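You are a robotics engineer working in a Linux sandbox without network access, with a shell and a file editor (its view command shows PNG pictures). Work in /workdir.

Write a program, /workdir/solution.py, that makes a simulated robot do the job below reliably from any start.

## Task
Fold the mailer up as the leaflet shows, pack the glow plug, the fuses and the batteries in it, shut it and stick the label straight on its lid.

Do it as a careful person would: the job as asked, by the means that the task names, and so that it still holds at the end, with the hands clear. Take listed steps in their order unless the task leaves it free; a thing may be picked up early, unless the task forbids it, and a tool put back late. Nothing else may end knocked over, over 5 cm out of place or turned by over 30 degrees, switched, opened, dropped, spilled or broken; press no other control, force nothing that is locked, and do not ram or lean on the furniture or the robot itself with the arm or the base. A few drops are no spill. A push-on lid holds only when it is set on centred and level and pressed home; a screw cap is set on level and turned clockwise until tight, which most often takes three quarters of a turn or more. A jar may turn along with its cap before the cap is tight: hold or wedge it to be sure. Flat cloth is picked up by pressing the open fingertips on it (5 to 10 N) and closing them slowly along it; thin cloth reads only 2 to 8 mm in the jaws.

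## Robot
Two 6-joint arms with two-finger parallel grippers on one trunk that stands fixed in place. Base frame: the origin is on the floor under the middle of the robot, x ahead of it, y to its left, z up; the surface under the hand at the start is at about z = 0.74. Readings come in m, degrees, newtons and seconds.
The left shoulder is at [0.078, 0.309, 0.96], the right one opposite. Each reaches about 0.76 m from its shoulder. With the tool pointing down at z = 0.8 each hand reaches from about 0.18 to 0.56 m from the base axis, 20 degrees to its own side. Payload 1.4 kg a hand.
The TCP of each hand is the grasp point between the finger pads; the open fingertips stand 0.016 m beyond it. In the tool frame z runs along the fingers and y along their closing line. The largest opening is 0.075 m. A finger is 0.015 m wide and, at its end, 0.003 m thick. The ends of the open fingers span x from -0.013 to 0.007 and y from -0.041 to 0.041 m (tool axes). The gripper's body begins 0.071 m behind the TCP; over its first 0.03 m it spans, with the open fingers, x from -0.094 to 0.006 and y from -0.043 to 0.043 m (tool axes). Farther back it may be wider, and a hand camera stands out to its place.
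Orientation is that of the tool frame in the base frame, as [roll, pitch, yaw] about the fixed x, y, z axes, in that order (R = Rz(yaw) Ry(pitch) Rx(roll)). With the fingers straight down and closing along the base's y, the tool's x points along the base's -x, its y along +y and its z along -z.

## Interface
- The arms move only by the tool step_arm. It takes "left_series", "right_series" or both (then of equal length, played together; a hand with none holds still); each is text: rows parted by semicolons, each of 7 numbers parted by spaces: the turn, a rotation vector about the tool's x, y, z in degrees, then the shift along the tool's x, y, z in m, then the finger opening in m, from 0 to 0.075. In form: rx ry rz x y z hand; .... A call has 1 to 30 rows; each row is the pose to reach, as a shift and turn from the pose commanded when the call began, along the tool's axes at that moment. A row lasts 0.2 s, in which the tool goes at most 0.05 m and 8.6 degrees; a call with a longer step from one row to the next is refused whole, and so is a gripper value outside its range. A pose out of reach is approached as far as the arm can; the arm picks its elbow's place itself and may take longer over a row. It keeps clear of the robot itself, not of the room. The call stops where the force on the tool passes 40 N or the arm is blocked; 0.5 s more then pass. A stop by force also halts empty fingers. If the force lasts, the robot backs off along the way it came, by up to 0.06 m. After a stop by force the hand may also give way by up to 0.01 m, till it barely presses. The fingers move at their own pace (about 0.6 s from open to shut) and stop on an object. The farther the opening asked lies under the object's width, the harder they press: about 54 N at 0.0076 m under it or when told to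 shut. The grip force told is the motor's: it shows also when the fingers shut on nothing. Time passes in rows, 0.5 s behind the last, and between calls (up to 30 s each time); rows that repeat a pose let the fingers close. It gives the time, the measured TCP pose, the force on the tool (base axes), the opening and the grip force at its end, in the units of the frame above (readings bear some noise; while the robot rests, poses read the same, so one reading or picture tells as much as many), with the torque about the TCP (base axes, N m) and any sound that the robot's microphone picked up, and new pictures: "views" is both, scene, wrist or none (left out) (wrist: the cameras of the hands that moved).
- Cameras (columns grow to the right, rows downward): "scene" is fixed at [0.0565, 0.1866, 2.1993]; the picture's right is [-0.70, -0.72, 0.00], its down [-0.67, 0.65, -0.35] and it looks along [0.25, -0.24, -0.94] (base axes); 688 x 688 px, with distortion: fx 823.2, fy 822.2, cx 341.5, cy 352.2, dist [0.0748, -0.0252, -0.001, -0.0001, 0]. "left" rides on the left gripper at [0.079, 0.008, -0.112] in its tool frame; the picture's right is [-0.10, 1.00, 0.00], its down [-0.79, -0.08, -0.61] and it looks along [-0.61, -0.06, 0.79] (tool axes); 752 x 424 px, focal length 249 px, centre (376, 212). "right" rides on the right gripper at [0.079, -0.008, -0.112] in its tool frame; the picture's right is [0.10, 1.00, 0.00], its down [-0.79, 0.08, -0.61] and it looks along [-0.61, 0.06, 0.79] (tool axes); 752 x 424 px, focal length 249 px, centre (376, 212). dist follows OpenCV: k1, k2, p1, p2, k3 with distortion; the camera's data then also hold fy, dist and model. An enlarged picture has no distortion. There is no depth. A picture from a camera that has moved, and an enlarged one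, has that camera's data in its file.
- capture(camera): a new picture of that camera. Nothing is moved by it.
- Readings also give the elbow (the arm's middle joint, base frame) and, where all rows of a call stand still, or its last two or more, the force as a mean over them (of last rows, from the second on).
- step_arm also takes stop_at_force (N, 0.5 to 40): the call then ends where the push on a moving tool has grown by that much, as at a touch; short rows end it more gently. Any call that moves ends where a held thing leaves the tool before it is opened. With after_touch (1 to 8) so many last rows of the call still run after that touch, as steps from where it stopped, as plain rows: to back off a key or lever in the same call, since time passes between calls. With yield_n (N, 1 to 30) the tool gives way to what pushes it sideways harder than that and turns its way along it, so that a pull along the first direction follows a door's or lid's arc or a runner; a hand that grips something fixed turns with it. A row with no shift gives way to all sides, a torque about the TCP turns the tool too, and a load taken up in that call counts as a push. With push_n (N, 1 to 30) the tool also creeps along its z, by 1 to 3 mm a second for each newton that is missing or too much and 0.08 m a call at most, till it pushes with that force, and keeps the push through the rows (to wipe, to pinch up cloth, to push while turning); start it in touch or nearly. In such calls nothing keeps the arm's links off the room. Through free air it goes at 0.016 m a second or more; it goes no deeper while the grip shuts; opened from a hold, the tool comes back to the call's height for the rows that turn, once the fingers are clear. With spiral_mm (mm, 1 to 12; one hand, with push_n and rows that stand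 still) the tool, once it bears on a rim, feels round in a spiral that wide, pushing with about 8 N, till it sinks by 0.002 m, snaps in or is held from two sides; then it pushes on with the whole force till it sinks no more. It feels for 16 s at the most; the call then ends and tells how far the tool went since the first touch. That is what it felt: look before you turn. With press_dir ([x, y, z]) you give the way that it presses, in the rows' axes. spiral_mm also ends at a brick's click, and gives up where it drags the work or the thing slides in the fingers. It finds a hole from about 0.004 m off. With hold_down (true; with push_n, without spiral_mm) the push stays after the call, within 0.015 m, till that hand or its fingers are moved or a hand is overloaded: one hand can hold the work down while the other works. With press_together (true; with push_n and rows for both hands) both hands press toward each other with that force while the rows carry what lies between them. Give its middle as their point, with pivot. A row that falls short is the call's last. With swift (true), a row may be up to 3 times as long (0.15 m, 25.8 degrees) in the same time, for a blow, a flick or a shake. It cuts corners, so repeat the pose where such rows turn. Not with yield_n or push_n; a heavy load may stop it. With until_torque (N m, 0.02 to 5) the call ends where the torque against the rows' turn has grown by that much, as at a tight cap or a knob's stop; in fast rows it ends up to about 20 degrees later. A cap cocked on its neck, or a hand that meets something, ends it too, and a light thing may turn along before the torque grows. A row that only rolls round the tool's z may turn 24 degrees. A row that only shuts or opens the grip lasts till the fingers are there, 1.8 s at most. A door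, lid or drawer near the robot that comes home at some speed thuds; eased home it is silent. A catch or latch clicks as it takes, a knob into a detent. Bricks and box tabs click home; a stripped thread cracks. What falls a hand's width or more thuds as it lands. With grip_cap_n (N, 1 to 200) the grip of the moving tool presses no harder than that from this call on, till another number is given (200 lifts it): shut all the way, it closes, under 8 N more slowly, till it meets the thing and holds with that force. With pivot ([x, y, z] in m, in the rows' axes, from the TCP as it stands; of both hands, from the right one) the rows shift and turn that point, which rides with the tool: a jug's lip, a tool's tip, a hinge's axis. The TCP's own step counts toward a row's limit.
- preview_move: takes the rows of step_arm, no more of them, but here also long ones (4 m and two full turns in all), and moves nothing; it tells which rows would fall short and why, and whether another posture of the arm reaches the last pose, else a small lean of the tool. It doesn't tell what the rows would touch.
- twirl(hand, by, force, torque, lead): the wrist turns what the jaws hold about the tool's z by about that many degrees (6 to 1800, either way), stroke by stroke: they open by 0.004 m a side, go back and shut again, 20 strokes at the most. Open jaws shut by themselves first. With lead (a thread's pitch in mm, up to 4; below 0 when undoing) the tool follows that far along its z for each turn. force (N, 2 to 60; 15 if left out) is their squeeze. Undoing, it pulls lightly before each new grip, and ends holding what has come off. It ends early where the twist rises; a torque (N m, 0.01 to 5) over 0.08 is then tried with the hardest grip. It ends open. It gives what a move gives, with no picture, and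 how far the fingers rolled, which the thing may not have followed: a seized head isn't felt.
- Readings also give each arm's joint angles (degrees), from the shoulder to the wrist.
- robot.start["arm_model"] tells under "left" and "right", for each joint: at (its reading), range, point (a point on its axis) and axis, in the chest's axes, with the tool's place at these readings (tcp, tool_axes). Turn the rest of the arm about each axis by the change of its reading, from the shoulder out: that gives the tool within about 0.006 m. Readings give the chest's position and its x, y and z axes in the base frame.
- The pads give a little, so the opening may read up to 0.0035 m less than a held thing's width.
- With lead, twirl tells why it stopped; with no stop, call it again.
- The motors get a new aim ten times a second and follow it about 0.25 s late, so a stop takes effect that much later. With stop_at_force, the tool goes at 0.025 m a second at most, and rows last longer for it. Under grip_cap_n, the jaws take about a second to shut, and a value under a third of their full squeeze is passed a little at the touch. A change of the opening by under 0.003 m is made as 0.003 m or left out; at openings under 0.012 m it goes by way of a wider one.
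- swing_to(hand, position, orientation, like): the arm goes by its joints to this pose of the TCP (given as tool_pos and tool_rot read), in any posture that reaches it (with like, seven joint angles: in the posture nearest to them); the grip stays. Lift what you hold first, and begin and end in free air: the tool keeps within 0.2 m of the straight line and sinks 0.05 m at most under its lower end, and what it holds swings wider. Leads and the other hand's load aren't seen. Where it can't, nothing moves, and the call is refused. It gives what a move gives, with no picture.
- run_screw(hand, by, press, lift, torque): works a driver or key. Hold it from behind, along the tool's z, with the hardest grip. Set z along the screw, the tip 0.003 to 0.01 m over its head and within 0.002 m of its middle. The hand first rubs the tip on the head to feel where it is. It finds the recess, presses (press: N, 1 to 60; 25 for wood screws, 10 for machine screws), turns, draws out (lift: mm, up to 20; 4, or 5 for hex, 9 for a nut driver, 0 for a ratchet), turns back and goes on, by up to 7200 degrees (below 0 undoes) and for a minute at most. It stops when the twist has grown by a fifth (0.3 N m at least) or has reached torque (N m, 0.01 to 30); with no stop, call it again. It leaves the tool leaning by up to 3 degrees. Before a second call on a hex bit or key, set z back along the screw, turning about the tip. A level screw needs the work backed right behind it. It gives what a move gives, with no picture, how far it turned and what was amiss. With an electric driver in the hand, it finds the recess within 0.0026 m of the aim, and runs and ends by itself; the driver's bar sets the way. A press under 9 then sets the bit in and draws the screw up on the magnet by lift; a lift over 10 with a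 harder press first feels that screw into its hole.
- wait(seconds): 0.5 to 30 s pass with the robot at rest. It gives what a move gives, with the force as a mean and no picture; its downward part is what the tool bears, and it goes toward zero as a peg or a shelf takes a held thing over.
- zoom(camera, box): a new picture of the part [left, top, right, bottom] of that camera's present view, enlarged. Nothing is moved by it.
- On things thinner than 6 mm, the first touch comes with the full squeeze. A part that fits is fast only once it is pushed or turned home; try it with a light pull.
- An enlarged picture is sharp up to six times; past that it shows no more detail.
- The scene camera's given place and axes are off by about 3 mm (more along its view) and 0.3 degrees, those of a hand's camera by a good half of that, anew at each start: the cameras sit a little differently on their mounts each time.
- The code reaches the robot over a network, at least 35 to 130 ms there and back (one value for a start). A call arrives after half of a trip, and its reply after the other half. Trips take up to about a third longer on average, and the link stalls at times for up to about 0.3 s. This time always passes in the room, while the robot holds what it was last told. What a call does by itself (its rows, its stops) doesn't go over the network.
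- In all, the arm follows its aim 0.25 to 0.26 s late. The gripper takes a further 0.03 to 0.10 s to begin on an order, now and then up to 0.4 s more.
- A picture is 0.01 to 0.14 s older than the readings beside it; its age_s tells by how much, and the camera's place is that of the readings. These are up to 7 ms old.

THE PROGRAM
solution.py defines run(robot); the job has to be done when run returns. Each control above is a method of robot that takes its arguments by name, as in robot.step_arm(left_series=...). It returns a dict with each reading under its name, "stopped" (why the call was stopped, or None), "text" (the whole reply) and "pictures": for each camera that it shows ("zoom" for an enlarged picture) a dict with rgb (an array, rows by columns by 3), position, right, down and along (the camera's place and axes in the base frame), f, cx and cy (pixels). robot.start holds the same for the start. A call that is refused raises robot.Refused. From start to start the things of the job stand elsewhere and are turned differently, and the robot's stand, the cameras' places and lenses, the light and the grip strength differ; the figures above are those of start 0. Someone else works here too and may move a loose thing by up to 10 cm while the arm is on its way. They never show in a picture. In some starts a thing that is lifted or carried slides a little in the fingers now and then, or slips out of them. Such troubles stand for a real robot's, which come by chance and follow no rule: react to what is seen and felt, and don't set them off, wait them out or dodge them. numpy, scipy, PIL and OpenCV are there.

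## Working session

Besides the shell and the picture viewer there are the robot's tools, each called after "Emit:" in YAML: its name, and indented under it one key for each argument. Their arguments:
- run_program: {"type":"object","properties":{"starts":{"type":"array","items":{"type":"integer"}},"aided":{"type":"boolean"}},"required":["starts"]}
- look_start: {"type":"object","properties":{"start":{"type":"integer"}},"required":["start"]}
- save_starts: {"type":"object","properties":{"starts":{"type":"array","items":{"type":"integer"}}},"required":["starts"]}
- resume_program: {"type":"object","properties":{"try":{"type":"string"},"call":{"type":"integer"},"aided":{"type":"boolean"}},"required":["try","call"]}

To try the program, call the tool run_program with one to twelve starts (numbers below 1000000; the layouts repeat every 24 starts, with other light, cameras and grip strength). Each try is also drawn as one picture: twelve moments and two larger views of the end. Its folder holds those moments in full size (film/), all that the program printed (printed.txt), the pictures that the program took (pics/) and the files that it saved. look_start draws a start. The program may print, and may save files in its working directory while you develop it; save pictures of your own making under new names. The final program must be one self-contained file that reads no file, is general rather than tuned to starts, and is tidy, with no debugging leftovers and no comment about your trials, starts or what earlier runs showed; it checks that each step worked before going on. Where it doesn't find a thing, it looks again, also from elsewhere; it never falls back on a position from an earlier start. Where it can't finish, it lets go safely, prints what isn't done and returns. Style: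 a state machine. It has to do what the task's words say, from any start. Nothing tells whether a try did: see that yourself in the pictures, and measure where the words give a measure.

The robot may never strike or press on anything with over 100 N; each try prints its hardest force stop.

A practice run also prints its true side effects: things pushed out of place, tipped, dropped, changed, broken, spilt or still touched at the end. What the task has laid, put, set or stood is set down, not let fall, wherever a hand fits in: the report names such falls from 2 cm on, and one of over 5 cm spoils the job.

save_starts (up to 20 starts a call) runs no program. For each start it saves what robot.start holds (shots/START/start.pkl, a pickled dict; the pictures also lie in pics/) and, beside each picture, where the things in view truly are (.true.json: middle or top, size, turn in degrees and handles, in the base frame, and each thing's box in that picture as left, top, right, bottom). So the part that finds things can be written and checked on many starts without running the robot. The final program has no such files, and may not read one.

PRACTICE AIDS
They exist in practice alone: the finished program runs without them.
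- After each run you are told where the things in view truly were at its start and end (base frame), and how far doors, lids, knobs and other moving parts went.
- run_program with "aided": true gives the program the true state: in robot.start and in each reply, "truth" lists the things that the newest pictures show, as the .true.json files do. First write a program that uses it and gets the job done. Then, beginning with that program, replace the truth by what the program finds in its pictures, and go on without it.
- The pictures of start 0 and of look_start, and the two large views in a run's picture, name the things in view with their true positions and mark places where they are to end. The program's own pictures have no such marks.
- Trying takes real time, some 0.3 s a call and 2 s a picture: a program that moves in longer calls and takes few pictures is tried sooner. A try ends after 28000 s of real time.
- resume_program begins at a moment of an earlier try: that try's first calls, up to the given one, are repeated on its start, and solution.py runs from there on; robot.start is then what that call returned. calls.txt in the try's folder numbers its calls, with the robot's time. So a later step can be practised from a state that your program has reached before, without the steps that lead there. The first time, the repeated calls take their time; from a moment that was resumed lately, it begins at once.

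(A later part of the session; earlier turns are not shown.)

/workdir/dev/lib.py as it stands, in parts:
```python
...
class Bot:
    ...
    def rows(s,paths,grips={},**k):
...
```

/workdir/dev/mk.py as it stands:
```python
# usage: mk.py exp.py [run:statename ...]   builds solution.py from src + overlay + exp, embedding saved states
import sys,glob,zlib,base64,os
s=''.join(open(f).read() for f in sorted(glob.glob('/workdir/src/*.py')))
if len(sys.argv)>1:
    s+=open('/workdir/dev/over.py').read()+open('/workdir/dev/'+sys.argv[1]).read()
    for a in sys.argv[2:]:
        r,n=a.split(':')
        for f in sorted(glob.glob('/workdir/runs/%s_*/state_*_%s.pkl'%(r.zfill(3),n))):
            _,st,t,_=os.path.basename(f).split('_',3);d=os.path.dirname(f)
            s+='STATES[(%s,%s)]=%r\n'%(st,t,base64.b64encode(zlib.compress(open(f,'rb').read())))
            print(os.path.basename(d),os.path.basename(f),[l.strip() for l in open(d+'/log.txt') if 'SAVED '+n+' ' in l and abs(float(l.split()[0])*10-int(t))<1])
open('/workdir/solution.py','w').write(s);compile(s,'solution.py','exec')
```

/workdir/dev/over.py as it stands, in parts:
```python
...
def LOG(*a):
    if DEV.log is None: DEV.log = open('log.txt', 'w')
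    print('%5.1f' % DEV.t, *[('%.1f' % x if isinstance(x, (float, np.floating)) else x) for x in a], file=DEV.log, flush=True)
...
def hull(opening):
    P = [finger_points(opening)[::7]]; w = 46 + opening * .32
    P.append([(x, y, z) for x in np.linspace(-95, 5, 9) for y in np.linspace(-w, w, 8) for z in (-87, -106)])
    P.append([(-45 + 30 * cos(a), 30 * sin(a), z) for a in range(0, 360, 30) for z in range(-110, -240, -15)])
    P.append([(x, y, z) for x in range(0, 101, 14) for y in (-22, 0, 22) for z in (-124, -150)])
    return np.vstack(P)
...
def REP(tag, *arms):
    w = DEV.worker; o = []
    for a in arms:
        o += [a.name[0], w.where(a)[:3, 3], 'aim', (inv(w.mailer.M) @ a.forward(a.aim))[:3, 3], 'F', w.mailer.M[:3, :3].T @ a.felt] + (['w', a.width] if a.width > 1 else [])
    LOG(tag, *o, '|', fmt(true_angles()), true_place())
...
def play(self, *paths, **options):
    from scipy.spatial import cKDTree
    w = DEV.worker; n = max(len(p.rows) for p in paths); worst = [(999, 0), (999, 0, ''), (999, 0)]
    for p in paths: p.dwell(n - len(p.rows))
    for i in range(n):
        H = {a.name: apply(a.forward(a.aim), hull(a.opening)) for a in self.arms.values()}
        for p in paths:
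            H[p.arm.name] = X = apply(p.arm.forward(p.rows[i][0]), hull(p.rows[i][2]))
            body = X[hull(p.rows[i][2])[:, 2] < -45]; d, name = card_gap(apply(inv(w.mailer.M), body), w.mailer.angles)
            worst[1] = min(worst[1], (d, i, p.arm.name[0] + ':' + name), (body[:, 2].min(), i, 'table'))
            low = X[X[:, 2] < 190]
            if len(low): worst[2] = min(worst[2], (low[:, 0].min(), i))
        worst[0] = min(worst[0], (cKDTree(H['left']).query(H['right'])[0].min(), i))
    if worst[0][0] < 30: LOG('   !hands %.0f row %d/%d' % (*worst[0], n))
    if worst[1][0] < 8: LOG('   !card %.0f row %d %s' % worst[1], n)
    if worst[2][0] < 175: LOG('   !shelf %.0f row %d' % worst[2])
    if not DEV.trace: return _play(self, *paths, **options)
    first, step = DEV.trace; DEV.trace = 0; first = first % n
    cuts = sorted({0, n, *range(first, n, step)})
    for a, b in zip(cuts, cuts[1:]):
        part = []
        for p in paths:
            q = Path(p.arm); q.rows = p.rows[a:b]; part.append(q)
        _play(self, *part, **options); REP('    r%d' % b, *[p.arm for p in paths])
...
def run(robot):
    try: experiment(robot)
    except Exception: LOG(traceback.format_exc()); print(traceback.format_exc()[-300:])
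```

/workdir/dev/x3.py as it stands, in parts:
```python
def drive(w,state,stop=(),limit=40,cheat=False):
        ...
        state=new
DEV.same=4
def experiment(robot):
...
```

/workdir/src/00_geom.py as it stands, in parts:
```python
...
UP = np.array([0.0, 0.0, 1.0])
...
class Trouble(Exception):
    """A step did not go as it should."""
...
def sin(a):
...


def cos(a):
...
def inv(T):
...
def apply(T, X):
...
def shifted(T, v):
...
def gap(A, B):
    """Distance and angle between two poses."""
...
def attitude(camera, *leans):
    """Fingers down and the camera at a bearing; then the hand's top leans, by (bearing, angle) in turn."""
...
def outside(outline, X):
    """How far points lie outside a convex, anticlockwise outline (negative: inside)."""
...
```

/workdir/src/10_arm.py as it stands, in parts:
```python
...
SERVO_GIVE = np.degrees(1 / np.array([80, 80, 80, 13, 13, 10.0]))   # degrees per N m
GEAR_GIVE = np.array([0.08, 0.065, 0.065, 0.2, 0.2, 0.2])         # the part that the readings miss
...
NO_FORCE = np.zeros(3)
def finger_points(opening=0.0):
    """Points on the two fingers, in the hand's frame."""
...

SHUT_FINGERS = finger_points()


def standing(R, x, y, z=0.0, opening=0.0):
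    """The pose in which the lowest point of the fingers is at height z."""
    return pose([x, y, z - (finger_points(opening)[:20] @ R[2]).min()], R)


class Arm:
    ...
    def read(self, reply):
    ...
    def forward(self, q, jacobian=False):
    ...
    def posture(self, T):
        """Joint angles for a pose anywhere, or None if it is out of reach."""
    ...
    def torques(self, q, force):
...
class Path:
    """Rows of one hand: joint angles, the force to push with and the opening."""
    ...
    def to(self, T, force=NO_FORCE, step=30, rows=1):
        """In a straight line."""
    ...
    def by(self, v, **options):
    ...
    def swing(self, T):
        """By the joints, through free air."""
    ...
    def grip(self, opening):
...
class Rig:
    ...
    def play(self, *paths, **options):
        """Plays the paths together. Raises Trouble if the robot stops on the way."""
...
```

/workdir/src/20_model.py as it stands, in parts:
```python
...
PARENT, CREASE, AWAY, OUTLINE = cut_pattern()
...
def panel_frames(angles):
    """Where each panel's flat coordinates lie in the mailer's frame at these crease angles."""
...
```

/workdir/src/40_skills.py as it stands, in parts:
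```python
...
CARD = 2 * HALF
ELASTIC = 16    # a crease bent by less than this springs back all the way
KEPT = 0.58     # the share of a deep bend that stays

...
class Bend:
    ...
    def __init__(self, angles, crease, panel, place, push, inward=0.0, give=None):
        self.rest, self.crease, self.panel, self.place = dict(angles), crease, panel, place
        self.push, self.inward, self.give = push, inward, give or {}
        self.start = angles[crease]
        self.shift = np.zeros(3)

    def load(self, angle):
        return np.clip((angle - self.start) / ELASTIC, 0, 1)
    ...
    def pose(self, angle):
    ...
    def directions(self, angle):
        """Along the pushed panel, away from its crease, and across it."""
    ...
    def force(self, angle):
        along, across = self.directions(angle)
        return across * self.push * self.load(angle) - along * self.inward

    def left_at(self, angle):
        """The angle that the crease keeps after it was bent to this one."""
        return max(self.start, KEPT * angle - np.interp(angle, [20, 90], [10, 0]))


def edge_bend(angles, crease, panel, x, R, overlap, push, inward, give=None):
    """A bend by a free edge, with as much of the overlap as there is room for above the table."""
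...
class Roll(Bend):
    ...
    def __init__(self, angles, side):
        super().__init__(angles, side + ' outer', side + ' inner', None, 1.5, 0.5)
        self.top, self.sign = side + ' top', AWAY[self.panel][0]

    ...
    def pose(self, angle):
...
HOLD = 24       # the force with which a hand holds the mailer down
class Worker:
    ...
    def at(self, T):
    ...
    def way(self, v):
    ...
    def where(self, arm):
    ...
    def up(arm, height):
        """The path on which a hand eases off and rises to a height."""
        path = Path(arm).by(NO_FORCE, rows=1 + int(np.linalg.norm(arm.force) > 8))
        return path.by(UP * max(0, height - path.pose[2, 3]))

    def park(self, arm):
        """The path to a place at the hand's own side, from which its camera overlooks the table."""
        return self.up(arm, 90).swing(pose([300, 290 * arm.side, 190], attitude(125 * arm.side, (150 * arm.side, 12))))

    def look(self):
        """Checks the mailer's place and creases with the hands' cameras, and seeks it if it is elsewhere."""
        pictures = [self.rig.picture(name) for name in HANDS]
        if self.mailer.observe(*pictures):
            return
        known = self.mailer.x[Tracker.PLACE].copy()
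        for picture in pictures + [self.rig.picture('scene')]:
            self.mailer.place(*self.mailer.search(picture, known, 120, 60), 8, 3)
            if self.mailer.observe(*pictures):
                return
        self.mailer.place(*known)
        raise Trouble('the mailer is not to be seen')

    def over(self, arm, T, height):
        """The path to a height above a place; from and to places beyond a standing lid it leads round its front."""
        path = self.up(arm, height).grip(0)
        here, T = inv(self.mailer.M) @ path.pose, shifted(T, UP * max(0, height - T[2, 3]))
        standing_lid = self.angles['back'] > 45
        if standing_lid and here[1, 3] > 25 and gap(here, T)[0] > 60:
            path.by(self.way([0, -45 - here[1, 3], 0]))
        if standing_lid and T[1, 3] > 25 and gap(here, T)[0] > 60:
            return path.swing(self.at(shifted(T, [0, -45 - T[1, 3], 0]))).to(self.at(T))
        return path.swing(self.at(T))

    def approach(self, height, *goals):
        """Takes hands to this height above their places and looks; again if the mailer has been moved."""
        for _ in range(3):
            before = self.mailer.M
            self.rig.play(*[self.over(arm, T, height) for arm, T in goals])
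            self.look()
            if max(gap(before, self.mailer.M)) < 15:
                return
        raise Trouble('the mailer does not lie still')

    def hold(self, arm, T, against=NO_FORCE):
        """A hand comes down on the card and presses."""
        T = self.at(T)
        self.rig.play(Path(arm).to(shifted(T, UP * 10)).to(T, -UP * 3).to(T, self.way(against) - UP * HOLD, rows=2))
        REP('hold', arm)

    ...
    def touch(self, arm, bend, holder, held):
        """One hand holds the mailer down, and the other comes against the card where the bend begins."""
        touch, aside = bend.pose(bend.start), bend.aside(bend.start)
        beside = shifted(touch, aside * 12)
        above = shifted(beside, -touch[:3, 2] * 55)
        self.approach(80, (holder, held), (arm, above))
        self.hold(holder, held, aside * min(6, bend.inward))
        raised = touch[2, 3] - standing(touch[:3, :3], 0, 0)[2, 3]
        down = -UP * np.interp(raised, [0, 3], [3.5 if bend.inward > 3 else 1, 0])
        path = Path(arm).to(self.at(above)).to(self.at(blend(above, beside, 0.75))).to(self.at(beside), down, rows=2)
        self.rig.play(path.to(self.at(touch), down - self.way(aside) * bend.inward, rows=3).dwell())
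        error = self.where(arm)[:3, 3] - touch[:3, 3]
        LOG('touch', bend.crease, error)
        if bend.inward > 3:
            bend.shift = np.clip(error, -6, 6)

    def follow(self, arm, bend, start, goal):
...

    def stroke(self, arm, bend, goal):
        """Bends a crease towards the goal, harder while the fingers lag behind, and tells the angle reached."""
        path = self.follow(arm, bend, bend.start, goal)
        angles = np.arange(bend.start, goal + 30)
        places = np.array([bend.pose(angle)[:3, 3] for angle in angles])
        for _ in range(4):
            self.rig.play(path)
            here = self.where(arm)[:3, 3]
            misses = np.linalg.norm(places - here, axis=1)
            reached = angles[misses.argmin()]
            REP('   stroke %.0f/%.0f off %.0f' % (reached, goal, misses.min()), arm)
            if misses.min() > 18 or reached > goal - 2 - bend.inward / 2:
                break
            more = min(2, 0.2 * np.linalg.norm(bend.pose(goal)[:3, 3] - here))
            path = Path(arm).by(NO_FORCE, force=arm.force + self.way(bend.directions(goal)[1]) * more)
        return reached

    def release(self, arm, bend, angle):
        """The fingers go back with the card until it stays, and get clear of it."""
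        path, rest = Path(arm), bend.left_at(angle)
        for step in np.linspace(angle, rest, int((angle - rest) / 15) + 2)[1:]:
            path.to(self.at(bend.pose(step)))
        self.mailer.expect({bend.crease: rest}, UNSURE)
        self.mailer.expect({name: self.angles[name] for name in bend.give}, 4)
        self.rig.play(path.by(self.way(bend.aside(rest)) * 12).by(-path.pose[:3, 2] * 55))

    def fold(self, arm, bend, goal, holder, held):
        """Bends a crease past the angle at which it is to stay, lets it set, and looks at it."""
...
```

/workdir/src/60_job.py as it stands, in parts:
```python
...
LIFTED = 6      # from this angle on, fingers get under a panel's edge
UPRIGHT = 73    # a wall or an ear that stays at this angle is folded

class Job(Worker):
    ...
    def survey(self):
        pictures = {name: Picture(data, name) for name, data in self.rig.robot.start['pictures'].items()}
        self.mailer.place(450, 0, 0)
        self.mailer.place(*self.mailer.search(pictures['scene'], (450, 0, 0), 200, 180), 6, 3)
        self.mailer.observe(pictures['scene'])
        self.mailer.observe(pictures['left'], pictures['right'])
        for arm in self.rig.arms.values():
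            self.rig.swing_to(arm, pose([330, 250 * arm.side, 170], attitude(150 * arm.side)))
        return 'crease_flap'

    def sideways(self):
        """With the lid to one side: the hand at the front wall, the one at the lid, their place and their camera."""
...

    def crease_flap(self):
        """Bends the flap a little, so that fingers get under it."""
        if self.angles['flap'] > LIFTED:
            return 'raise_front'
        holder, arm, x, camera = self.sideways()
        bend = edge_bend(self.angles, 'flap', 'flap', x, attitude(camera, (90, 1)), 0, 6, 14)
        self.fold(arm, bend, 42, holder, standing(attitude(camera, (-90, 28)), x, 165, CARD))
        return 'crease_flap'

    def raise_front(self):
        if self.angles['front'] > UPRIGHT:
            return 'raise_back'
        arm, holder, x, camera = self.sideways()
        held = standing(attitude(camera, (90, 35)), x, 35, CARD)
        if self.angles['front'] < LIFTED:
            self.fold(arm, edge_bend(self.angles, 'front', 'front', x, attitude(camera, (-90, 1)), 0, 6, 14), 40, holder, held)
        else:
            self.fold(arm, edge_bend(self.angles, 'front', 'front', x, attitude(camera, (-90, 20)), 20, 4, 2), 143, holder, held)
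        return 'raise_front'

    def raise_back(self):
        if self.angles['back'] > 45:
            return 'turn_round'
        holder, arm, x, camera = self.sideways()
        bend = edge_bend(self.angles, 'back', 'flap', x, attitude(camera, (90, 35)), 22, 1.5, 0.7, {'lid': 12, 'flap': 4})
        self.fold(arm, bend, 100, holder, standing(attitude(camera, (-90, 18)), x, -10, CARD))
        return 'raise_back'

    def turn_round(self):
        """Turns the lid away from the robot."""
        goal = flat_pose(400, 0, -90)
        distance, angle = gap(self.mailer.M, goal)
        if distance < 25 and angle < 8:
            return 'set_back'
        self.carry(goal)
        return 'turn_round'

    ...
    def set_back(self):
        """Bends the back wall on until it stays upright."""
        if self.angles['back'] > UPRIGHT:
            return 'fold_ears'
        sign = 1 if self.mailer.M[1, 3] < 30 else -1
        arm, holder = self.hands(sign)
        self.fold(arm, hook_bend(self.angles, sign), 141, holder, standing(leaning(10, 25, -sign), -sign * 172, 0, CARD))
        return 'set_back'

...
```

```bash
cd /workdir; grep -v -e SAVED -e 'hold ' runs/023_start44/log.txt | cut -c1-170 | grep -e stroke -e dwell -e '--' -e '(' | head -50
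```

```text
  3.1 -- survey | 
 13.4    stroke 42/42 off 1 r [ 42.2 263.2  38.3] aim [ 41.  263.9  38.6] F [ 1.  12.   2.6] | fl=42 @430,29,169 t0
 17.7 -- crease_flap | fl=17
 28.1    stroke 31/40 off 1 l [  41.  -107.7   27.5] aim [  41.  -103.2   35.5] F [ -0.4 -14.3  -1.1] | fr=28 @431,32,169 t0
 28.9    stroke 43/40 off 0 l [  41.  -101.    37.7] aim [  41.  -103.2   35.5] F [ -1.6 -12.5   1.8] | fr=41 @431,32,169 t0
 33.2   see6 lr ok 507/43 d-0,-0,0 fr=13(16)
 33.2 -- raise_front | fr=16 fl=18
 36.2   see7 lr ok 551/44 d-0,0,0 fr=12(16)
 44.5    stroke 130/143 off 12 l [ 38.2 -39.6  25.6] aim [ 35.  -25.8  27.5] F [ 4.4 -3.8  6.5] | fr=124 @431,34,169 t0
 45.3    stroke 139/143 off 11 l [ 38.  -35.3  22.6] aim [ 35.  -25.8  27.5] F [ 2.3 -4.2  4.9] | fr=134 @431,34,169 t0
 46.1    stroke 140/143 off 10 l [ 37.9 -34.7  22.4] aim [ 35.  -25.8  27.5] F [ 2.8 -4.5  7.2] | fr=135 @431,34,169 t0
 49.7    dwell l [ 37.9 -34.2  21.9] aim [ 35.  -25.8  27.5] F [ 2.  -4.6  6.6] | fr=136 Rfrea=-3 Lfrea=-3 @431,34,169 t0
 54.0 -- raise_front | fr=78 fl=17 Rfrea=-1 Lfrea=-1
 68.4    stroke 99/100 off 2 r [ 36.7 -12.2 188.1] aim [ 35.  -17.  187.4] F [4.  7.1 2. ] | fr=78 ba=98 li=15 fl=21 Rfrea=-1 @431,34,169 t0
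 72.0    dwell r [ 36.7 -13.  187.9] aim [ 35.  -17.  187.4] F [3.  6.8 2.2] | fr=78 ba=98 li=14 fl=21 Rfrea=-1 @431,34,169 t0
 76.3   see10 lr ok 665/56 d0,0,-0 ba=50(50) li=2(4)
 76.3 -- raise_back | fr=78 ba=50 li=4 fl=18 Rfrea=-1 Lfrea=-1
 94.0   see12 lr ok 445/93 d4,-5,1 ba=47(47)
 94.0 -- turn_round | fr=76 ba=47 li=3 fl=18 Rfrea=-1 Lfrea=-1
115.3   see14 lr ok 416/70 d3,3,0 ba=43(44)
115.3 -- turn_round | fr=75 ba=44 li=3 fl=17 Rfrea=-1 Lfrea=-1
115.3 Traceback (most recent call last):
    try: experiment(robot)
    drive(w,name.rstrip('0123456789') if name else 'survey',('done',),cheat=True)
    t=DEV.n;new=getattr(w,state)()
    self.fold(arm, hook_bend(self.angles, sign), 141, holder, standing(leaning(10, 25, -sign), -sign * 172, 0, CARD))
    self.touch(arm, bend, holder, held)
    self.approach(80, (holder, held), (arm, above))
    self.rig.play(*[self.over(arm, T, height) for arm, T in goals])
    return path.swing(self.at(T))
    raise Trouble('the %s hand cannot reach its place' % self.arm.name)
```

```bash
cd /workdir; python3 - <<'EOF'
s=open('src/40_skills.py').read()
s=s.replace('''        self.shift = np.zeros(3)

    def load''','''        self.shift, self.outward = np.zeros(3), 0.0

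    def load''')
s=s.replace("return across * self.push * self.load(angle) - along * self.inward\n","return across * self.push * self.load(angle) + along * (self.outward - np.interp(angle, [45, 75], [self.inward, 0]))\n")
a=s.index('    def stroke(');b=s.index('    def release(')
s=s[:a]+'''    def stroke(self, arm, bend, goal):
        """Bends a crease towards the goal, harder while the fingers lag behind, and tells the angle reached."""
        angles = np.arange(bend.start, goal + 30)
        places = np.array([bend.pose(angle)[:3, 3] for angle in angles])
        marks = [bend.start] + [mark for mark in (60, 100, 125) if bend.start + 20 < mark < goal - 12] + [goal] * 4
        for start, mark in zip(marks, marks[1:]):
            self.rig.play(self.follow(arm, bend, start, mark))
            here = self.where(arm)[:3, 3]
            misses = np.linalg.norm(places - here, axis=1)
            reached = angles[misses.argmin()]
            REP('   stroke %.0f/%.0f off %.0f push %.1f out %.1f' % (reached, mark, misses.min(), bend.push, bend.outward), arm)
            if misses.min() > 20 or reached > goal - 2 - bend.inward / 2:
                break
            along, across = bend.directions(reached)
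            bend.push += np.clip(0.2 * (bend.pose(mark)[:3, 3] - here) @ across, -1, 2)
            if reached > 50:
                bend.outward += np.clip(0.2 * (places[misses.argmin()] - here) @ along, -1, 1.5)
        return reached

'''+s[b:]
s=s.replace("def hold(self, arm, T, against=NO_FORCE):","def hold(self, arm, T, force, against=NO_FORCE):").replace("self.way(against) - UP * HOLD","self.way(against) - UP * force")
s=s.replace("self.hold(holder, held, aside * min(6, bend.inward))","self.hold(holder, held, min(HOLD, 8 * bend.push + bend.inward), aside * min(6, bend.inward))")
s=s.replace("super().__init__(angles, side + ' outer', side + ' inner', None, 1.5, 0.5)","super().__init__(angles, side + ' outer', side + ' inner', None, 2.0, 0.5)")
s=s.replace("KEPT = 0.58","KEPT = 0.55").replace("np.interp(angle, [20, 90], [10, 0])","np.interp(angle, [20, 130], [8, 0])")
s=s.replace("standing_lid = self.angles['back'] > 45","standing_lid = self.angles['back'] > 35")
open('src/40_skills.py','w').write(s)
s=open('src/60_job.py').read()
s=s.replace("""            return 'raise_front'
        holder, arm, x, camera""","""            return 'raise_back'
        holder, arm, x, camera""").replace("""UPRIGHT:
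            return 'raise_back'""","""UPRIGHT:
            return 'turn_round'""").replace("""45:
            return 'turn_round'""","""60:
            return 'raise_front'""")
s=s.replace("self.fold(arm, bend, 100, holder, standing(attitude(camera, (-90, 18)), x, -10, CARD))","self.fold(arm, bend, 131, holder, standing(attitude(camera, (-90, 50)), x, -48, CARD))").replace("22, 1.5, 0.7,","22, 1.3, 0.7,")
s=s.replace("standing(attitude(camera, (90, 35)), x, 35, CARD)","standing(attitude(camera, (90, 12)), x, 17, CARD)")
s=s.replace("attitude(camera, (-90, 20)), 20, 4, 2), 143","attitude(camera, (-90, 38)), 16, 5, 2), 142")
s=s.replace("            return 'set_back'\n        self.carry","            return 'fold_ears'\n        self.carry")
open('src/60_job.py','w').write(s)
EOF
python3 dev/mk.py x3.py; time python3 dev/dry.py 20 | grep -e '!' -e Tr -e rror -e '--'|cut -c1-60 | head -24
```

```text
 13.4 -- crease_flap | fl=17
 25.6    !hands 12 row 5/6
 31.8 -- raise_back | ba=72 fl=17
 35.4    !card 0 row 3 r:lid 6
 43.2    !card 0 row 0 r:lid 5
 45.0 -- raise_front | fr=15 ba=72 fl=17
 47.4    !card 0 row 3 r:lid 6
 57.0    !card 4 row 0 l:front 8
 59.4    !card 0 row 0 r:lid 5
 61.6 -- raise_front | fr=78 ba=72 fl=17
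 61.6    !card -1 row 4 r:flap 13
 70.0    !card 2 row 9 l:right wing 12
 74.8 -- turn_round | fr=78 ba=72 fl=17
 90.0 -- turn_round | fr=78 ba=72 fl=17
108.6 -- fold_ears | fr=78 ba=72 fl=17 Rbaea=82
125.0 -- fold_ears | fr=78 ba=72 fl=17 Rfrea=82 Rbaea=82
128.6    !card 7 row 3 r:right front ear 6
140.6    !card 7 row 0 r:right front ear 5
142.8 -- fold_ears | fr=78 ba=72 fl=17 Rfrea=82 Rbaea=82 Lba
145.0    !card 7 row 3 r:right front ear 6
157.0    !card 7 row 0 r:right front ear 5
159.2 -- fold_ears | fr=78 ba=72 fl=17 Rfrea=82 Rbaea=82 Lfr
161.6    !card 7 row 3 l:left front ear 6
169.4    !card 7 row 0 l:left front ear 5
real	0m8.306s
user	0m8.221s
sys	0m0.215s
```

```bash
cd /workdir; python3 - <<'EOF'
s=open('src/10_arm.py').read()
s=s.replace('''SHUT_FINGERS = finger_points()
''','''SHUT_FINGERS = finger_points()
HAND_POINTS = np.vstack([
    SHUT_FINGERS[::7],
    [(x, y, z) for x in np.linspace(-95, 5, 8) for y in np.linspace(-46, 46, 7) for z in (-87, -106)],      # body
    [(30 * cos(a) - 45, 30 * sin(a), -z) for a in range(0, 360, 45) for z in range(120, 241, 20)],         # motor
    [(x, y, z) for x in range(0, 101, 20) for y in (-22, 0, 22) for z in (-124, -150)]])                   # camera
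''')
open('src/10_arm.py','w').write(s)
s=open('src/20_model.py').read()
s+='''

def card_distance(angles, X):
    """How near points in the mailer's frame come to the card."""
    nearest = np.inf
    for name, F in panel_frames(angles).items():
        Y = apply(inv(F), X)
        Y = Y[abs(Y[:, 2]) < 40]
        nearest = min(nearest, np.hypot(np.maximum(outside(OUTLINE[name], Y), 0), Y[:, 2]).min(initial=40))
    return nearest
'''
open('src/20_model.py','w').write(s)
s=open('src/40_skills.py').read()
a=s.index('    def park(');b=s.index('    def look(')
s=s[:a]+'''    def clearance(self, poses):
        """How near a hand in these poses comes to the mailer or to the robot's own shelf."""
        X = np.vstack([apply(T, HAND_POINTS) for T in poses])
        shelf = np.maximum(X[:, 0] - 150, X[:, 2] - 170).min()
        return min(shelf, card_distance(self.angles, apply(inv(self.mailer.M), X)))

    def route(self, arm, T, height=80):
        """A path that rises to a height and goes on to a pose of the base frame, by a detour where it must."""
        start = self.up(arm, height).pose
        enough = min(22, self.clearance([start, T]) - 3)
        detours = [np.zeros(3), UP * 70, self.way([0, -110, 0]), np.array([-70, 0, 30]), np.array([-110, 0, 90])]
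        ways = [(shifted(start, a), shifted(T, b)) for a in detours for b in detours]
        paths = []
        for A, B in sorted(ways, key=lambda w: gap(start, w[0])[0] + gap(*w)[0] + gap(w[1], T)[0]):
            path = self.up(arm, height)
            first = len(path.rows) - 1
            if arm.posture(A) is not None and arm.posture(B) is not None:
                for step in (A, B, T):
                    if max(gap(path.pose, step)) > 1:
                        path.swing(step)
                paths.append((self.clearance([arm.forward(row[0]) for row in path.rows[first:]]), path))
                if paths[-1][0] >= enough:
                    break
        if not paths:
            raise Trouble('the %s hand cannot reach its place' % arm.name)
        return max(paths, key=lambda entry: entry[0])[1]

    def park(self, arm):
        """The path to a place at the hand's own side, from which its camera overlooks the table."""
        return self.route(arm, pose([290, 290 * arm.side, 190], attitude(130 * arm.side, (150 * arm.side, 12))))

'''+s[b:]
a=s.index('    def over(');b=s.index('    def approach(')
s=s[:a]+s[b:]
s=s.replace("self.rig.play(*[self.over(arm, T, height) for arm, T in goals])","""self.rig.play(*[self.route(arm, self.at(shifted(T, UP * max(0, height - T[2, 3])))) for arm, T in goals])""")
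s=s.replace("path = Path(arm).to(self.at(above))","path = Path(arm).grip(0).to(self.at(above))").replace("self.rig.play(Path(arm).to(shifted(T, UP * 10))","self.rig.play(Path(arm).grip(0).to(shifted(T, UP * 10), rows=3)")
s=s.replace("""        path = Path(arm).by(NO_FORCE, rows=1 + int(np.linalg.norm(arm.force) > 8))
        return path.by(UP * max(0, height - path.pose[2, 3]))""","""        path = Path(arm).by(NO_FORCE, rows=1 + int(np.linalg.norm(arm.force) > 8))
        rise = height - path.pose[2, 3]
        return path.by(UP * rise) if rise > 3 else path""")
s=s.replace("""            path = self.up(arm, height)
            first""","""            path = self.up(arm, height).grip(0)
            first""")
open('src/40_skills.py','w').write(s)
s=open('src/60_job.py').read()
s=s.replace("edge_bend(self.angles, 'back', 'flap', x,","edge_bend(self.angles, 'back', 'flap', 1.5 * x,").replace("(-90, 50)), x, -48","(-90, 50)), 0, -48").replace("(90, 12)), x, 17","(90, 10)), x, 13")
open('src/60_job.py','w').write(s)
EOF
python3 dev/mk.py x3.py; time python3 dev/dry.py 20 | grep -e '!' -e Tr -e rror -e '--'|cut -c1-60 | head -34
```

```text
 13.2 -- crease_flap | fl=17
 31.4 -- raise_back | ba=72 fl=17
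 34.0    !card 7 row 3 r:lid 6
 41.6    !card 7 row 0 r:lid 5
 43.4 -- raise_front | fr=15 ba=72 fl=17
 45.6    !card 7 row 3 r:lid 6
 55.2    !card 4 row 0 l:front 8
 57.6    !card 7 row 0 r:lid 5
 59.8 -- raise_front | fr=78 ba=72 fl=17
 69.0    !card 2 row 9 l:right wing 12
 73.8 -- turn_round | fr=78 ba=72 fl=17
 88.4 -- turn_round | fr=78 ba=72 fl=17
106.4 -- fold_ears | fr=78 ba=72 fl=17 Rbaea=82
122.6 -- fold_ears | fr=78 ba=72 fl=17 Rfrea=82 Rbaea=82
126.0    !card 7 row 3 r:right front ear 6
138.0    !card 7 row 0 r:right front ear 5
140.2 -- fold_ears | fr=78 ba=72 fl=17 Rfrea=82 Rbaea=82 Lba
142.2    !card 7 row 3 r:right front ear 6
154.2    !card 7 row 0 r:right front ear 5
156.4 -- fold_ears | fr=78 ba=72 fl=17 Rfrea=82 Rbaea=82 Lfr
158.6    !card 7 row 3 l:left front ear 6
166.4    !card 7 row 0 l:left front ear 5
168.6 -- roll_sides | fr=78 ba=72 fl=17 Rfrea=82 Rbaea=82 Ro
170.8    !card 7 row 3 l:left front ear 6
175.2    !card -1 row 23 r:right front ear 25
188.0    !card 4 row 0 r:right front ear 4
189.4    !card 8 row 0 r:right front ear 3
190.6    !card 7 row 0 l:left front ear 6
193.0 -- roll_sides | fr=78 ba=72 fl=17 Rfrea=82 Rbaea=82 Ro
195.2    !card 6 row 3 r:right top 6
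203.0    !card 6 row 0 r:right top 5
205.2 -- roll_sides | fr=78 ba=72 fl=17 Rfrea=82 Rbaea=82 Ro
207.4    !card 6 row 3 r:right top 6
211.8    !card 4 row 24 l:left front ear 25
real	0m8.425s
user	0m8.432s
sys	0m0.174s
```

```bash
cd /workdir; sed -i 's/^UPRIGHT = 73/UPRIGHT = 66/' src/60_job.py; sed -i 's/DEV.same=4/DEV.same=6/' dev/x3.py; python3 dev/mk.py x3.py; cat > dev/lg.sh <<'EOF'
#!/bin/bash
# lg.sh RUNDIRGLOB [from time] : compact log
grep -v -e SAVED -e ' hold ' /workdir/runs/$1/log.txt | awk -v t=${2:-0} '($1+0>=t)||($1!~/^[0-9]/)' | sed -e 's/ aim \[[^]]*\]//g' -e 's/  */ /g' -e 's/\[ /[/g' | cut -c1-${3:-200}
EOF
chmod +x dev/lg.sh
```

```text
(no output)
```

Emit:
run_program:
  starts: [44]
  aided: true

```text
start 44: the program ran to its end; ended at 63 s after 47 calls; force stops 1, the hardest at 40 N; side effects: order mailer is still touched; picture: runs/024_start44/film.png
truly, at the start (base frame, m): mailer middle [0.43, 0.029, 0.741], turned 169.0 degrees; glow plug middle [0.342, 0.237, 0.749], turned 74.0 degrees; mailer inside top [0.43, 0.025, 0.743], turned 169.0 degrees; fuses middle [0.62, 0.158, 0.748], turned -116.0 degrees; batteries middle [0.474, 0.239, 0.748], turned -46.0 degrees; label middle [0.425, -0.518, 0.815], turned -54.0 degrees; mailer right lid wing middle [0.297, -0.119, 0.741], turned to 0.0 degrees (shut 90.0, open 0.0); mailer right back ear middle [0.302, -0.032, 0.741], turned to 0.0 degrees (shut 90.0, open 0.0); mailer lid middle [0.398, -0.138, 0.741], turned to -0.0 degrees (shut 90.0, open 0.0); mailer back wall middle [0.414, -0.056, 0.741], turned to -0.0 degrees (shut 90.0, open 0.0); mailer tuck flap middle [0.383, -0.217, 0.741], turned to -0.0 degrees (shut 90.0, open 0.0); mailer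 right front ear middle [0.333, 0.133, 0.741], turned to -0.0 degrees (shut 90.0, open 0.0); mailer right outer wall middle [0.31, 0.052, 0.741], turned to -0.0 degrees (shut 90.0, open 0.0); mailer right wall top middle [0.278, 0.058, 0.741], turned to -0.0 degrees (shut 90.0, open 0.0); mailer right inner wall middle [0.247, 0.064, 0.741], turned to -0.0 degrees (shut 90.0, open 0.0); mailer left lid wing middle [0.5, -0.158, 0.741], turned to 0.0 degrees (shut 90.0, open 0.0)
truly, at the end (base frame, m): mailer middle [0.432, 0.028, 0.741], turned 170.0 degrees; glow plug middle [0.342, 0.237, 0.749], turned 74.0 degrees; mailer inside top [0.431, 0.025, 0.743], turned 170.0 degrees; fuses middle [0.62, 0.158, 0.748], turned -116.0 degrees; batteries middle [0.474, 0.239, 0.748], turned -46.0 degrees; label middle [0.425, -0.518, 0.815], turned -54.0 degrees; mailer back wall middle [0.42, -0.036, 0.769], turned to 72.8 degrees (shut 90.0, open 0.0); mailer right outer wall middle [0.311, 0.05, 0.742], turned to 0.5 degrees (shut 90.0, open 0.0); mailer right back ear middle [0.307, -0.015, 0.768], turned to -0.8 degrees (shut 90.0, open 0.0); mailer front wall middle [0.447, 0.112, 0.742], turned to 1.0 degrees (shut 90.0, open 0.0); mailer right wall top middle [0.279, 0.056, 0.742], turned to -0.0 degrees (shut 90.0, open 0.0); mailer lid middle [0.417, -0.055, 0.851], turned to 5.3 degrees (shut 90.0, open 0.0); mailer right front ear middle [0.334, 0.132, 0.742], turned to 0.0 degrees (shut 90.0, open 0.0); mailer right lid wing middle [0.315, -0.037, 0.852], turned to 0.2 degrees (shut 90.0, open 0.0); mailer right inner wall middle [0.248, 0.061, 0.742], turned to -0.0 degrees (shut 90.0, open 0.0); mailer left back ear middle [0.533, -0.056, 0.768], turned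 to -0.8 degrees (shut 90.0, open 0.0)
truly, parts that move: mailer right lid wing turns from 90 (shut) to 0 (open) degrees: 0 at the start, 0 to 0.2 on the way, 0.2 at the end; mailer right back ear turns from 90 (shut) to 0 (open) degrees: 0 at the start, -0.8 to 0.1 on the way, -0.8 at the end; mailer lid turns from 90 (shut) to 0 (open) degrees: -0 at the start, -0 to 17.3 on the way, 5.3 at the end; mailer back wall turns from 90 (shut) to 0 (open) degrees: -0 at the start, -0 to 134.5 on the way, 72.8 at the end; mailer tuck flap turns from 90 (shut) to 0 (open) degrees: -0 at the start, -0 to 41.5 on the way, 18.8 at the end; mailer right front ear turns from 90 (shut) to 0 (open) degrees: -0 at the start, -0 to -0 on the way, 0 at the end; mailer right outer wall turns from 90 (shut) to 0 (open) degrees: -0 at the start, -0 to 1.6 on the way, 0.5 at the end; mailer right wall top turns from 90 (shut) to 0 (open) degrees: -0 at the start, -0 to -0 on the way, -0 at the end
             ~~~~~^^^^^^^^^^^^^^^^^^^^^^^^^
  File "solution.py", line 323, in play
    raise Trouble(reply['stopped'])
<run_path>.Trouble: stopped in row 4 (left hand): the force on the tool passed its limit at 40 N (the readings are from after the stop); the commanded pose is now the measured one
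```

```bash
cd /workdir; dev/lg.sh '024*' 17 150 | grep -v 'see.* d[-0-9,]*$'
```

```text
 17.4 -- crease_flap | fl=16
 25.8 touch back [5.4 11.6 4. ]
 29.1 stroke 60/60 off 1 push 1.3 out 0.0 r [53.9 122.2 192.8] F [2.4 2.4 -1. ] | fr=8 ba=47 li=17 fl=24 Rou=2 Lou=2 @432,29,170 t8
 31.4 stroke 100/100 off 6 push 1.4 out 0.0 r [57.5 -14.8 185.8] F [3.7 3.5 -0.3] | fr=4 ba=97 li=14 fl=21 Rou=1 Lou=1 @432,29,170 t4
 33.3 stroke 131/131 off 6 push 1.4 out 0.7 r [57.4 -100.5 119.2] F [3.7 5. 0.8] | fr=3 ba=134 li=13 fl=20 @432,29,170 t3
 36.8 dwell r [56.1 -102.5 120. ] F [3.3 3.7 0.6] | fr=2 ba=134 li=13 fl=20 @432,29,170 t2
 41.4 see6 lr ok 532/15 d0,-0,-0 li=4(5) fl=19(19)
 41.4 -- raise_back | fr=1 ba=74 li=5 fl=19
 45.7 !card 4 row 3 r:lid 6
 50.3 touch front [5.1 2.8 -1.6]
 51.1 stroke 2/40 off 1 push 6.0 out 0.0 l [39.7 -115. 0.2] F [3.6 -10.2 0. ] | fr=1 ba=73 li=5 @432,28,170 t0
 52.0 stroke 1/40 off 1 push 8.0 out 0.0 l [39.9 -115.5 -0.1] F [2.8 -10.4 1.3] | fr=1 ba=73 li=5 @432,28,170 t0
 52.8 stroke 1/40 off 1 push 10.0 out 0.0 l [40.1 -116. -0.4] F [3.6 -10.9 1.8] | fr=1 ba=73 li=5 @432,28,170 t0
 53.6 stroke 1/40 off 2 push 12.0 out 0.0 l [40.3 -116.5 -0.7] F [4.1 -11.3 1. ] | fr=1 ba=73 li=5 @432,28,170 t0
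 55.6 !card 4 row 0 r:lid 5
 57.5 -- raise_front | fr=1 ba=73 li=5 fl=19
 59.8 !card 4 row 3 r:lid 6
 63.5 STOPPED stopped in row 4 (left hand): the force on the tool passed its limit at 40 N (the readings are from after the stop); the commanded pose 
 63.5 Traceback (most recent call last):
 File "solution.py", line 1303, in run
 try: experiment(robot)
 ~~~~~~~~~~^^^^^^^
 File "solution.py", line 1318, in experiment
 drive(w,name.rstrip('0123456789') if name else 'survey',('done',),cheat=True)
 ~~~~~^^^^^^^^^^^^^^^^^^^^^^^^^^^^^^^^^^^^^^^^^^^^^^^^^^^^^^^^^^^^^^^^^^^^^^^^
 File "solution.py", line 1308, in drive
 t=DEV.n;new=getattr(w,state)()
 ~~~~~~~~~~~~~~~~^^
 File "solution.py", line 1114, in raise_front
 self.fold(arm, edge_bend(self.angles, 'front', 'front', x, attitude(camera, (-90, 1)), 0, 6, 14), 40, holder, held)
 ~~~~~~~~~^^^^^^^^^^^^^^^^^^^^^^^^^^^^^^^^^^^^^^^^^^^^^^^^^^^^^^^^^^^^^^^^^^^^^^^^^^^^^^^^^^^^^^^^^^^^^^^^^^^^^^^^^^
 File "solution.py", line 1013, in fold
 self.touch(arm, bend, holder, held)
 ~~~~~~~~~~^^^^^^^^^^^^^^^^^^^^^^^^^
 File "solution.py", line 971, in touch
 self.rig.play(path.to(self.at(touch), down - self.way(aside) * bend.inward, rows=3).dwell())
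 ~~~~~~~~~~~~~^^^^^^^^^^^^^^^^^^^^^^^^^^^^^^^^^^^^^^^^^^^^^^^^^^^^^^^^^^^^^^^^^^^^^^^^^^^^^^^
 File "solution.py", line 1271, in play
 if not DEV.trace: return _play(self, *paths, **options)
 ~~~~~^^^^^^^^^^^^^^^^^^^^^^^^^
 File "solution.py", line 323, in play
 raise Trouble(reply['stopped'])
<run_path>.Trouble: stopped in row 4 (left hand): the force on the tool passed its limit at 40 N (the readings are from after the stop); the commanded
```

```bash
cd /workdir; python3 - <<'EOF'
s=open('dev/over.py').read()
s=s.replace("""        worst[0] = min(worst[0], (cKDTree""","""        H = {a.name: apply(a.command, hull(a.opening)) for a in self.arms.values()}
        for p in paths:
            q, f = p.rows[i][:2]; H[p.arm.name] = apply(p.arm.forward(q - p.arm.offset + (SERVO_GIVE + GEAR_GIVE) * p.arm.torques(q, f)), hull(p.rows[i][2]))
        worst[0] = min(worst[0], (cKDTree""")
s=s.replace("worst[1][0] < 8","worst[1][0] < 4")
s=s.replace("print(traceback.format_exc()[-300:])","print(traceback.format_exc()[-120:])").replace("LOG(traceback.format_exc());","LOG('TRACE', [(f.name, f.lineno) for f in traceback.extract_tb(__import__('sys').exc_info()[2])], traceback.format_exc().strip().split('\\n')[-1]);")
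open('dev/over.py','w').write(s)
s=open('dev/dry.py').read()
open('dev/dry.py','w').write(s)
s=open('src/60_job.py').read()
a=s.index("    def crease_flap");b=s.index("    def turn_round")
s=s[:a]+'''    def loosen_ends(self):
        """Bends the flap and the front wall a little, so that fingers get under them."""
        at_front, at_lid, x, camera = self.sideways()
        if self.angles['flap'] < LIFTED:
            bend = edge_bend(self.angles, 'flap', 'flap', x, attitude(camera, (90, 1)), 0, 6, 14)
            self.fold(at_lid, bend, 42, at_front, standing(attitude(camera, (-90, 28)), x, 165, CARD))
        elif self.angles['front'] < LIFTED:
            bend = edge_bend(self.angles, 'front', 'front', x, attitude(camera, (-90, 1)), 0, 6.5, 14)
            self.fold(at_front, bend, 40, at_lid, standing(attitude(camera, (90, 35)), x, 35, CARD))
        else:
            return 'raise_walls'
        return 'loosen_ends'

    def raise_walls(self):
        at_front, at_lid, x, camera = self.sideways()
        if self.angles['back'] < 60:
            bend = edge_bend(self.angles, 'back', 'flap', 1.5 * x, attitude(camera, (90, 35)), 22, 1.3, 0.7, {'lid': 12, 'flap': 4})
            self.fold(at_lid, bend, 131, at_front, standing(attitude(camera, (-90, 50)), 0, -46, CARD))
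        elif self.angles['front'] < UPRIGHT:
            bend = edge_bend(self.angles, 'front', 'front', x, attitude(camera, (-90, 45)), 16, 5, 2)
            self.fold(at_front, bend, 142, at_lid, standing(attitude(camera, (90, 10)), x, 13, CARD))
        else:
            return 'turn_round'
        return 'raise_walls'

'''+s[b:]
s=s.replace("return 'crease_flap'","return 'loosen_ends'")
open('src/60_job.py','w').write(s)
EOF
python3 dev/mk.py x3.py; time python3 dev/dry.py 20 | grep -e '!' -e TR -e rror -e '--'|cut -c1-60 | head -34
```

```text
 13.2 -- loosen_ends | fl=17
 25.6 -- loosen_ends | fr=15 fl=17
 44.2 -- raise_walls | fr=15 ba=72 fl=17
 60.8 -- raise_walls | fr=78 ba=72 fl=17
 70.2    !card 2 row 9 l:right wing 12
 75.0 -- turn_round | fr=78 ba=72 fl=17
 89.6 -- turn_round | fr=78 ba=72 fl=17
107.6 -- fold_ears | fr=78 ba=72 fl=17 Rbaea=82
123.8 -- fold_ears | fr=78 ba=72 fl=17 Rfrea=82 Rbaea=82
141.4 -- fold_ears | fr=78 ba=72 fl=17 Rfrea=82 Rbaea=82 Lba
157.6 -- fold_ears | fr=78 ba=72 fl=17 Rfrea=82 Rbaea=82 Lfr
169.8 -- roll_sides | fr=78 ba=72 fl=17 Rfrea=82 Rbaea=82 Ro
176.4    !card -1 row 23 r:right front ear 25
194.2 -- roll_sides | fr=78 ba=72 fl=17 Rfrea=82 Rbaea=82 Ro
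206.4 -- roll_sides | fr=78 ba=72 fl=17 Rfrea=82 Rbaea=82 Ro
213.0    !card 4 row 24 l:left front ear 25
230.8 -- roll_sides | fr=78 ba=72 fl=17 Rfrea=82 Rbaea=82 Ro
real	0m11.079s
user	0m11.113s
sys	0m0.132s
```

Emit:
run_program:
  starts: [44]
  aided: true

```text
start 44: the program ran to its end; ended at 353 s after 246 calls; force stops 0; side effects: none; picture: runs/025_start44/film.png
truly, at the start (base frame, m): mailer middle [0.43, 0.029, 0.741], turned 169.0 degrees; glow plug middle [0.342, 0.237, 0.749], turned 74.0 degrees; mailer inside top [0.43, 0.025, 0.743], turned 169.0 degrees; fuses middle [0.62, 0.158, 0.748], turned -116.0 degrees; batteries middle [0.474, 0.239, 0.748], turned -46.0 degrees; label middle [0.425, -0.518, 0.815], turned -54.0 degrees; mailer right lid wing middle [0.297, -0.119, 0.741], turned to 0.0 degrees (shut 90.0, open 0.0); mailer right back ear middle [0.302, -0.032, 0.741], turned to 0.0 degrees (shut 90.0, open 0.0); mailer lid middle [0.398, -0.138, 0.741], turned to -0.0 degrees (shut 90.0, open 0.0); mailer back wall middle [0.414, -0.056, 0.741], turned to -0.0 degrees (shut 90.0, open 0.0); mailer tuck flap middle [0.383, -0.217, 0.741], turned to -0.0 degrees (shut 90.0, open 0.0); mailer right front ear middle [0.333, 0.133, 0.741], turned to -0.0 degrees (shut 90.0, open 0.0); mailer right outer wall middle [0.31, 0.052, 0.741], turned to -0.0 degrees (shut 90.0, open 0.0); mailer right wall top middle [0.278, 0.058, 0.741], turned to -0.0 degrees (shut 90.0, open 0.0); mailer right inner wall middle [0.247, 0.064, 0.741], turned to -0.0 degrees (shut 90.0, open 0.0); mailer left lid wing middle [0.5, -0.158, 0.741], turned to 0.0 degrees (shut 90.0, open 0.0)
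truly, at the end (base frame, m): mailer middle [0.432, -0.016, 0.741], turned -91.0 degrees; glow plug middle [0.342, 0.237, 0.749], turned 74.0 degrees; mailer inside top [0.436, -0.016, 0.743], turned -91.0 degrees; fuses middle [0.621, 0.165, 0.748], turned -124.0 degrees; batteries middle [0.473, 0.24, 0.748], turned -48.0 degrees; label middle [0.425, -0.518, 0.815], turned -54.0 degrees; mailer left front ear middle [0.389, 0.075, 0.777], turned to 90.0 degrees (shut 90.0, open 0.0); mailer front wall middle [0.364, -0.015, 0.768], turned to 67.0 degrees (shut 90.0, open 0.0); mailer left back ear middle [0.483, 0.077, 0.778], turned to 82.3 degrees (shut 90.0, open 0.0); mailer right inner wall middle [0.43, -0.202, 0.753], turned to -0.5 degrees (shut 90.0, open 0.0); mailer back wall middle [0.503, -0.017, 0.767], turned to 59.5 degrees (shut 90.0, open 0.0); mailer left outer wall middle [0.434, 0.107, 0.742], turned to 0.3 degrees (shut 90.0, open 0.0); mailer right wall top middle [0.43, -0.171, 0.746], turned to 9.5 degrees (shut 90.0, open 0.0); mailer lid middle [0.544, -0.017, 0.84], turned to 2.6 degrees (shut 90.0, open 0.0); mailer left lid wing middle [0.546, 0.086, 0.841], turned to 0.0 degrees (shut 90.0, open 0.0); mailer right outer wall middle [0.43, -0.138, 0.743], turned to 3.5 degrees (shut 90.0, open 0.0)
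truly, parts that move: mailer right lid wing turns from 90 (shut) to 0 (open) degrees: 0 at the start, 0 to 0.2 on the way, 0.2 at the end; mailer right back ear turns from 90 (shut) to 0 (open) degrees: 0 at the start, -1.4 to 149.8 on the way, 84.8 at the end; mailer lid turns from 90 (shut) to 0 (open) degrees: -0 at the start, -0 to 16.4 on the way, 2.6 at the end; mailer back wall turns from 90 (shut) to 0 (open) degrees: -0 at the start, -0.1 to 135.1 on the way, 59.5 at the end; mailer tuck flap turns from 90 (shut) to 0 (open) degrees: -0 at the start, -0 to 41.2 on the way, 14.5 at the end; mailer right front ear turns from 90 (shut) to 0 (open) degrees: -0 at the start, -4.1 to 153.2 on the way, 87 at the end; mailer right outer wall turns from 90 (shut) to 0 (open) degrees: -0 at the start, -0 to 17.6 on the way, 3.5 at the end; mailer right wall top turns from 90 (shut) to 0 (open) degrees: -0 at the start, -0.2 to 29.5 on the way, 9.5 at the end
```

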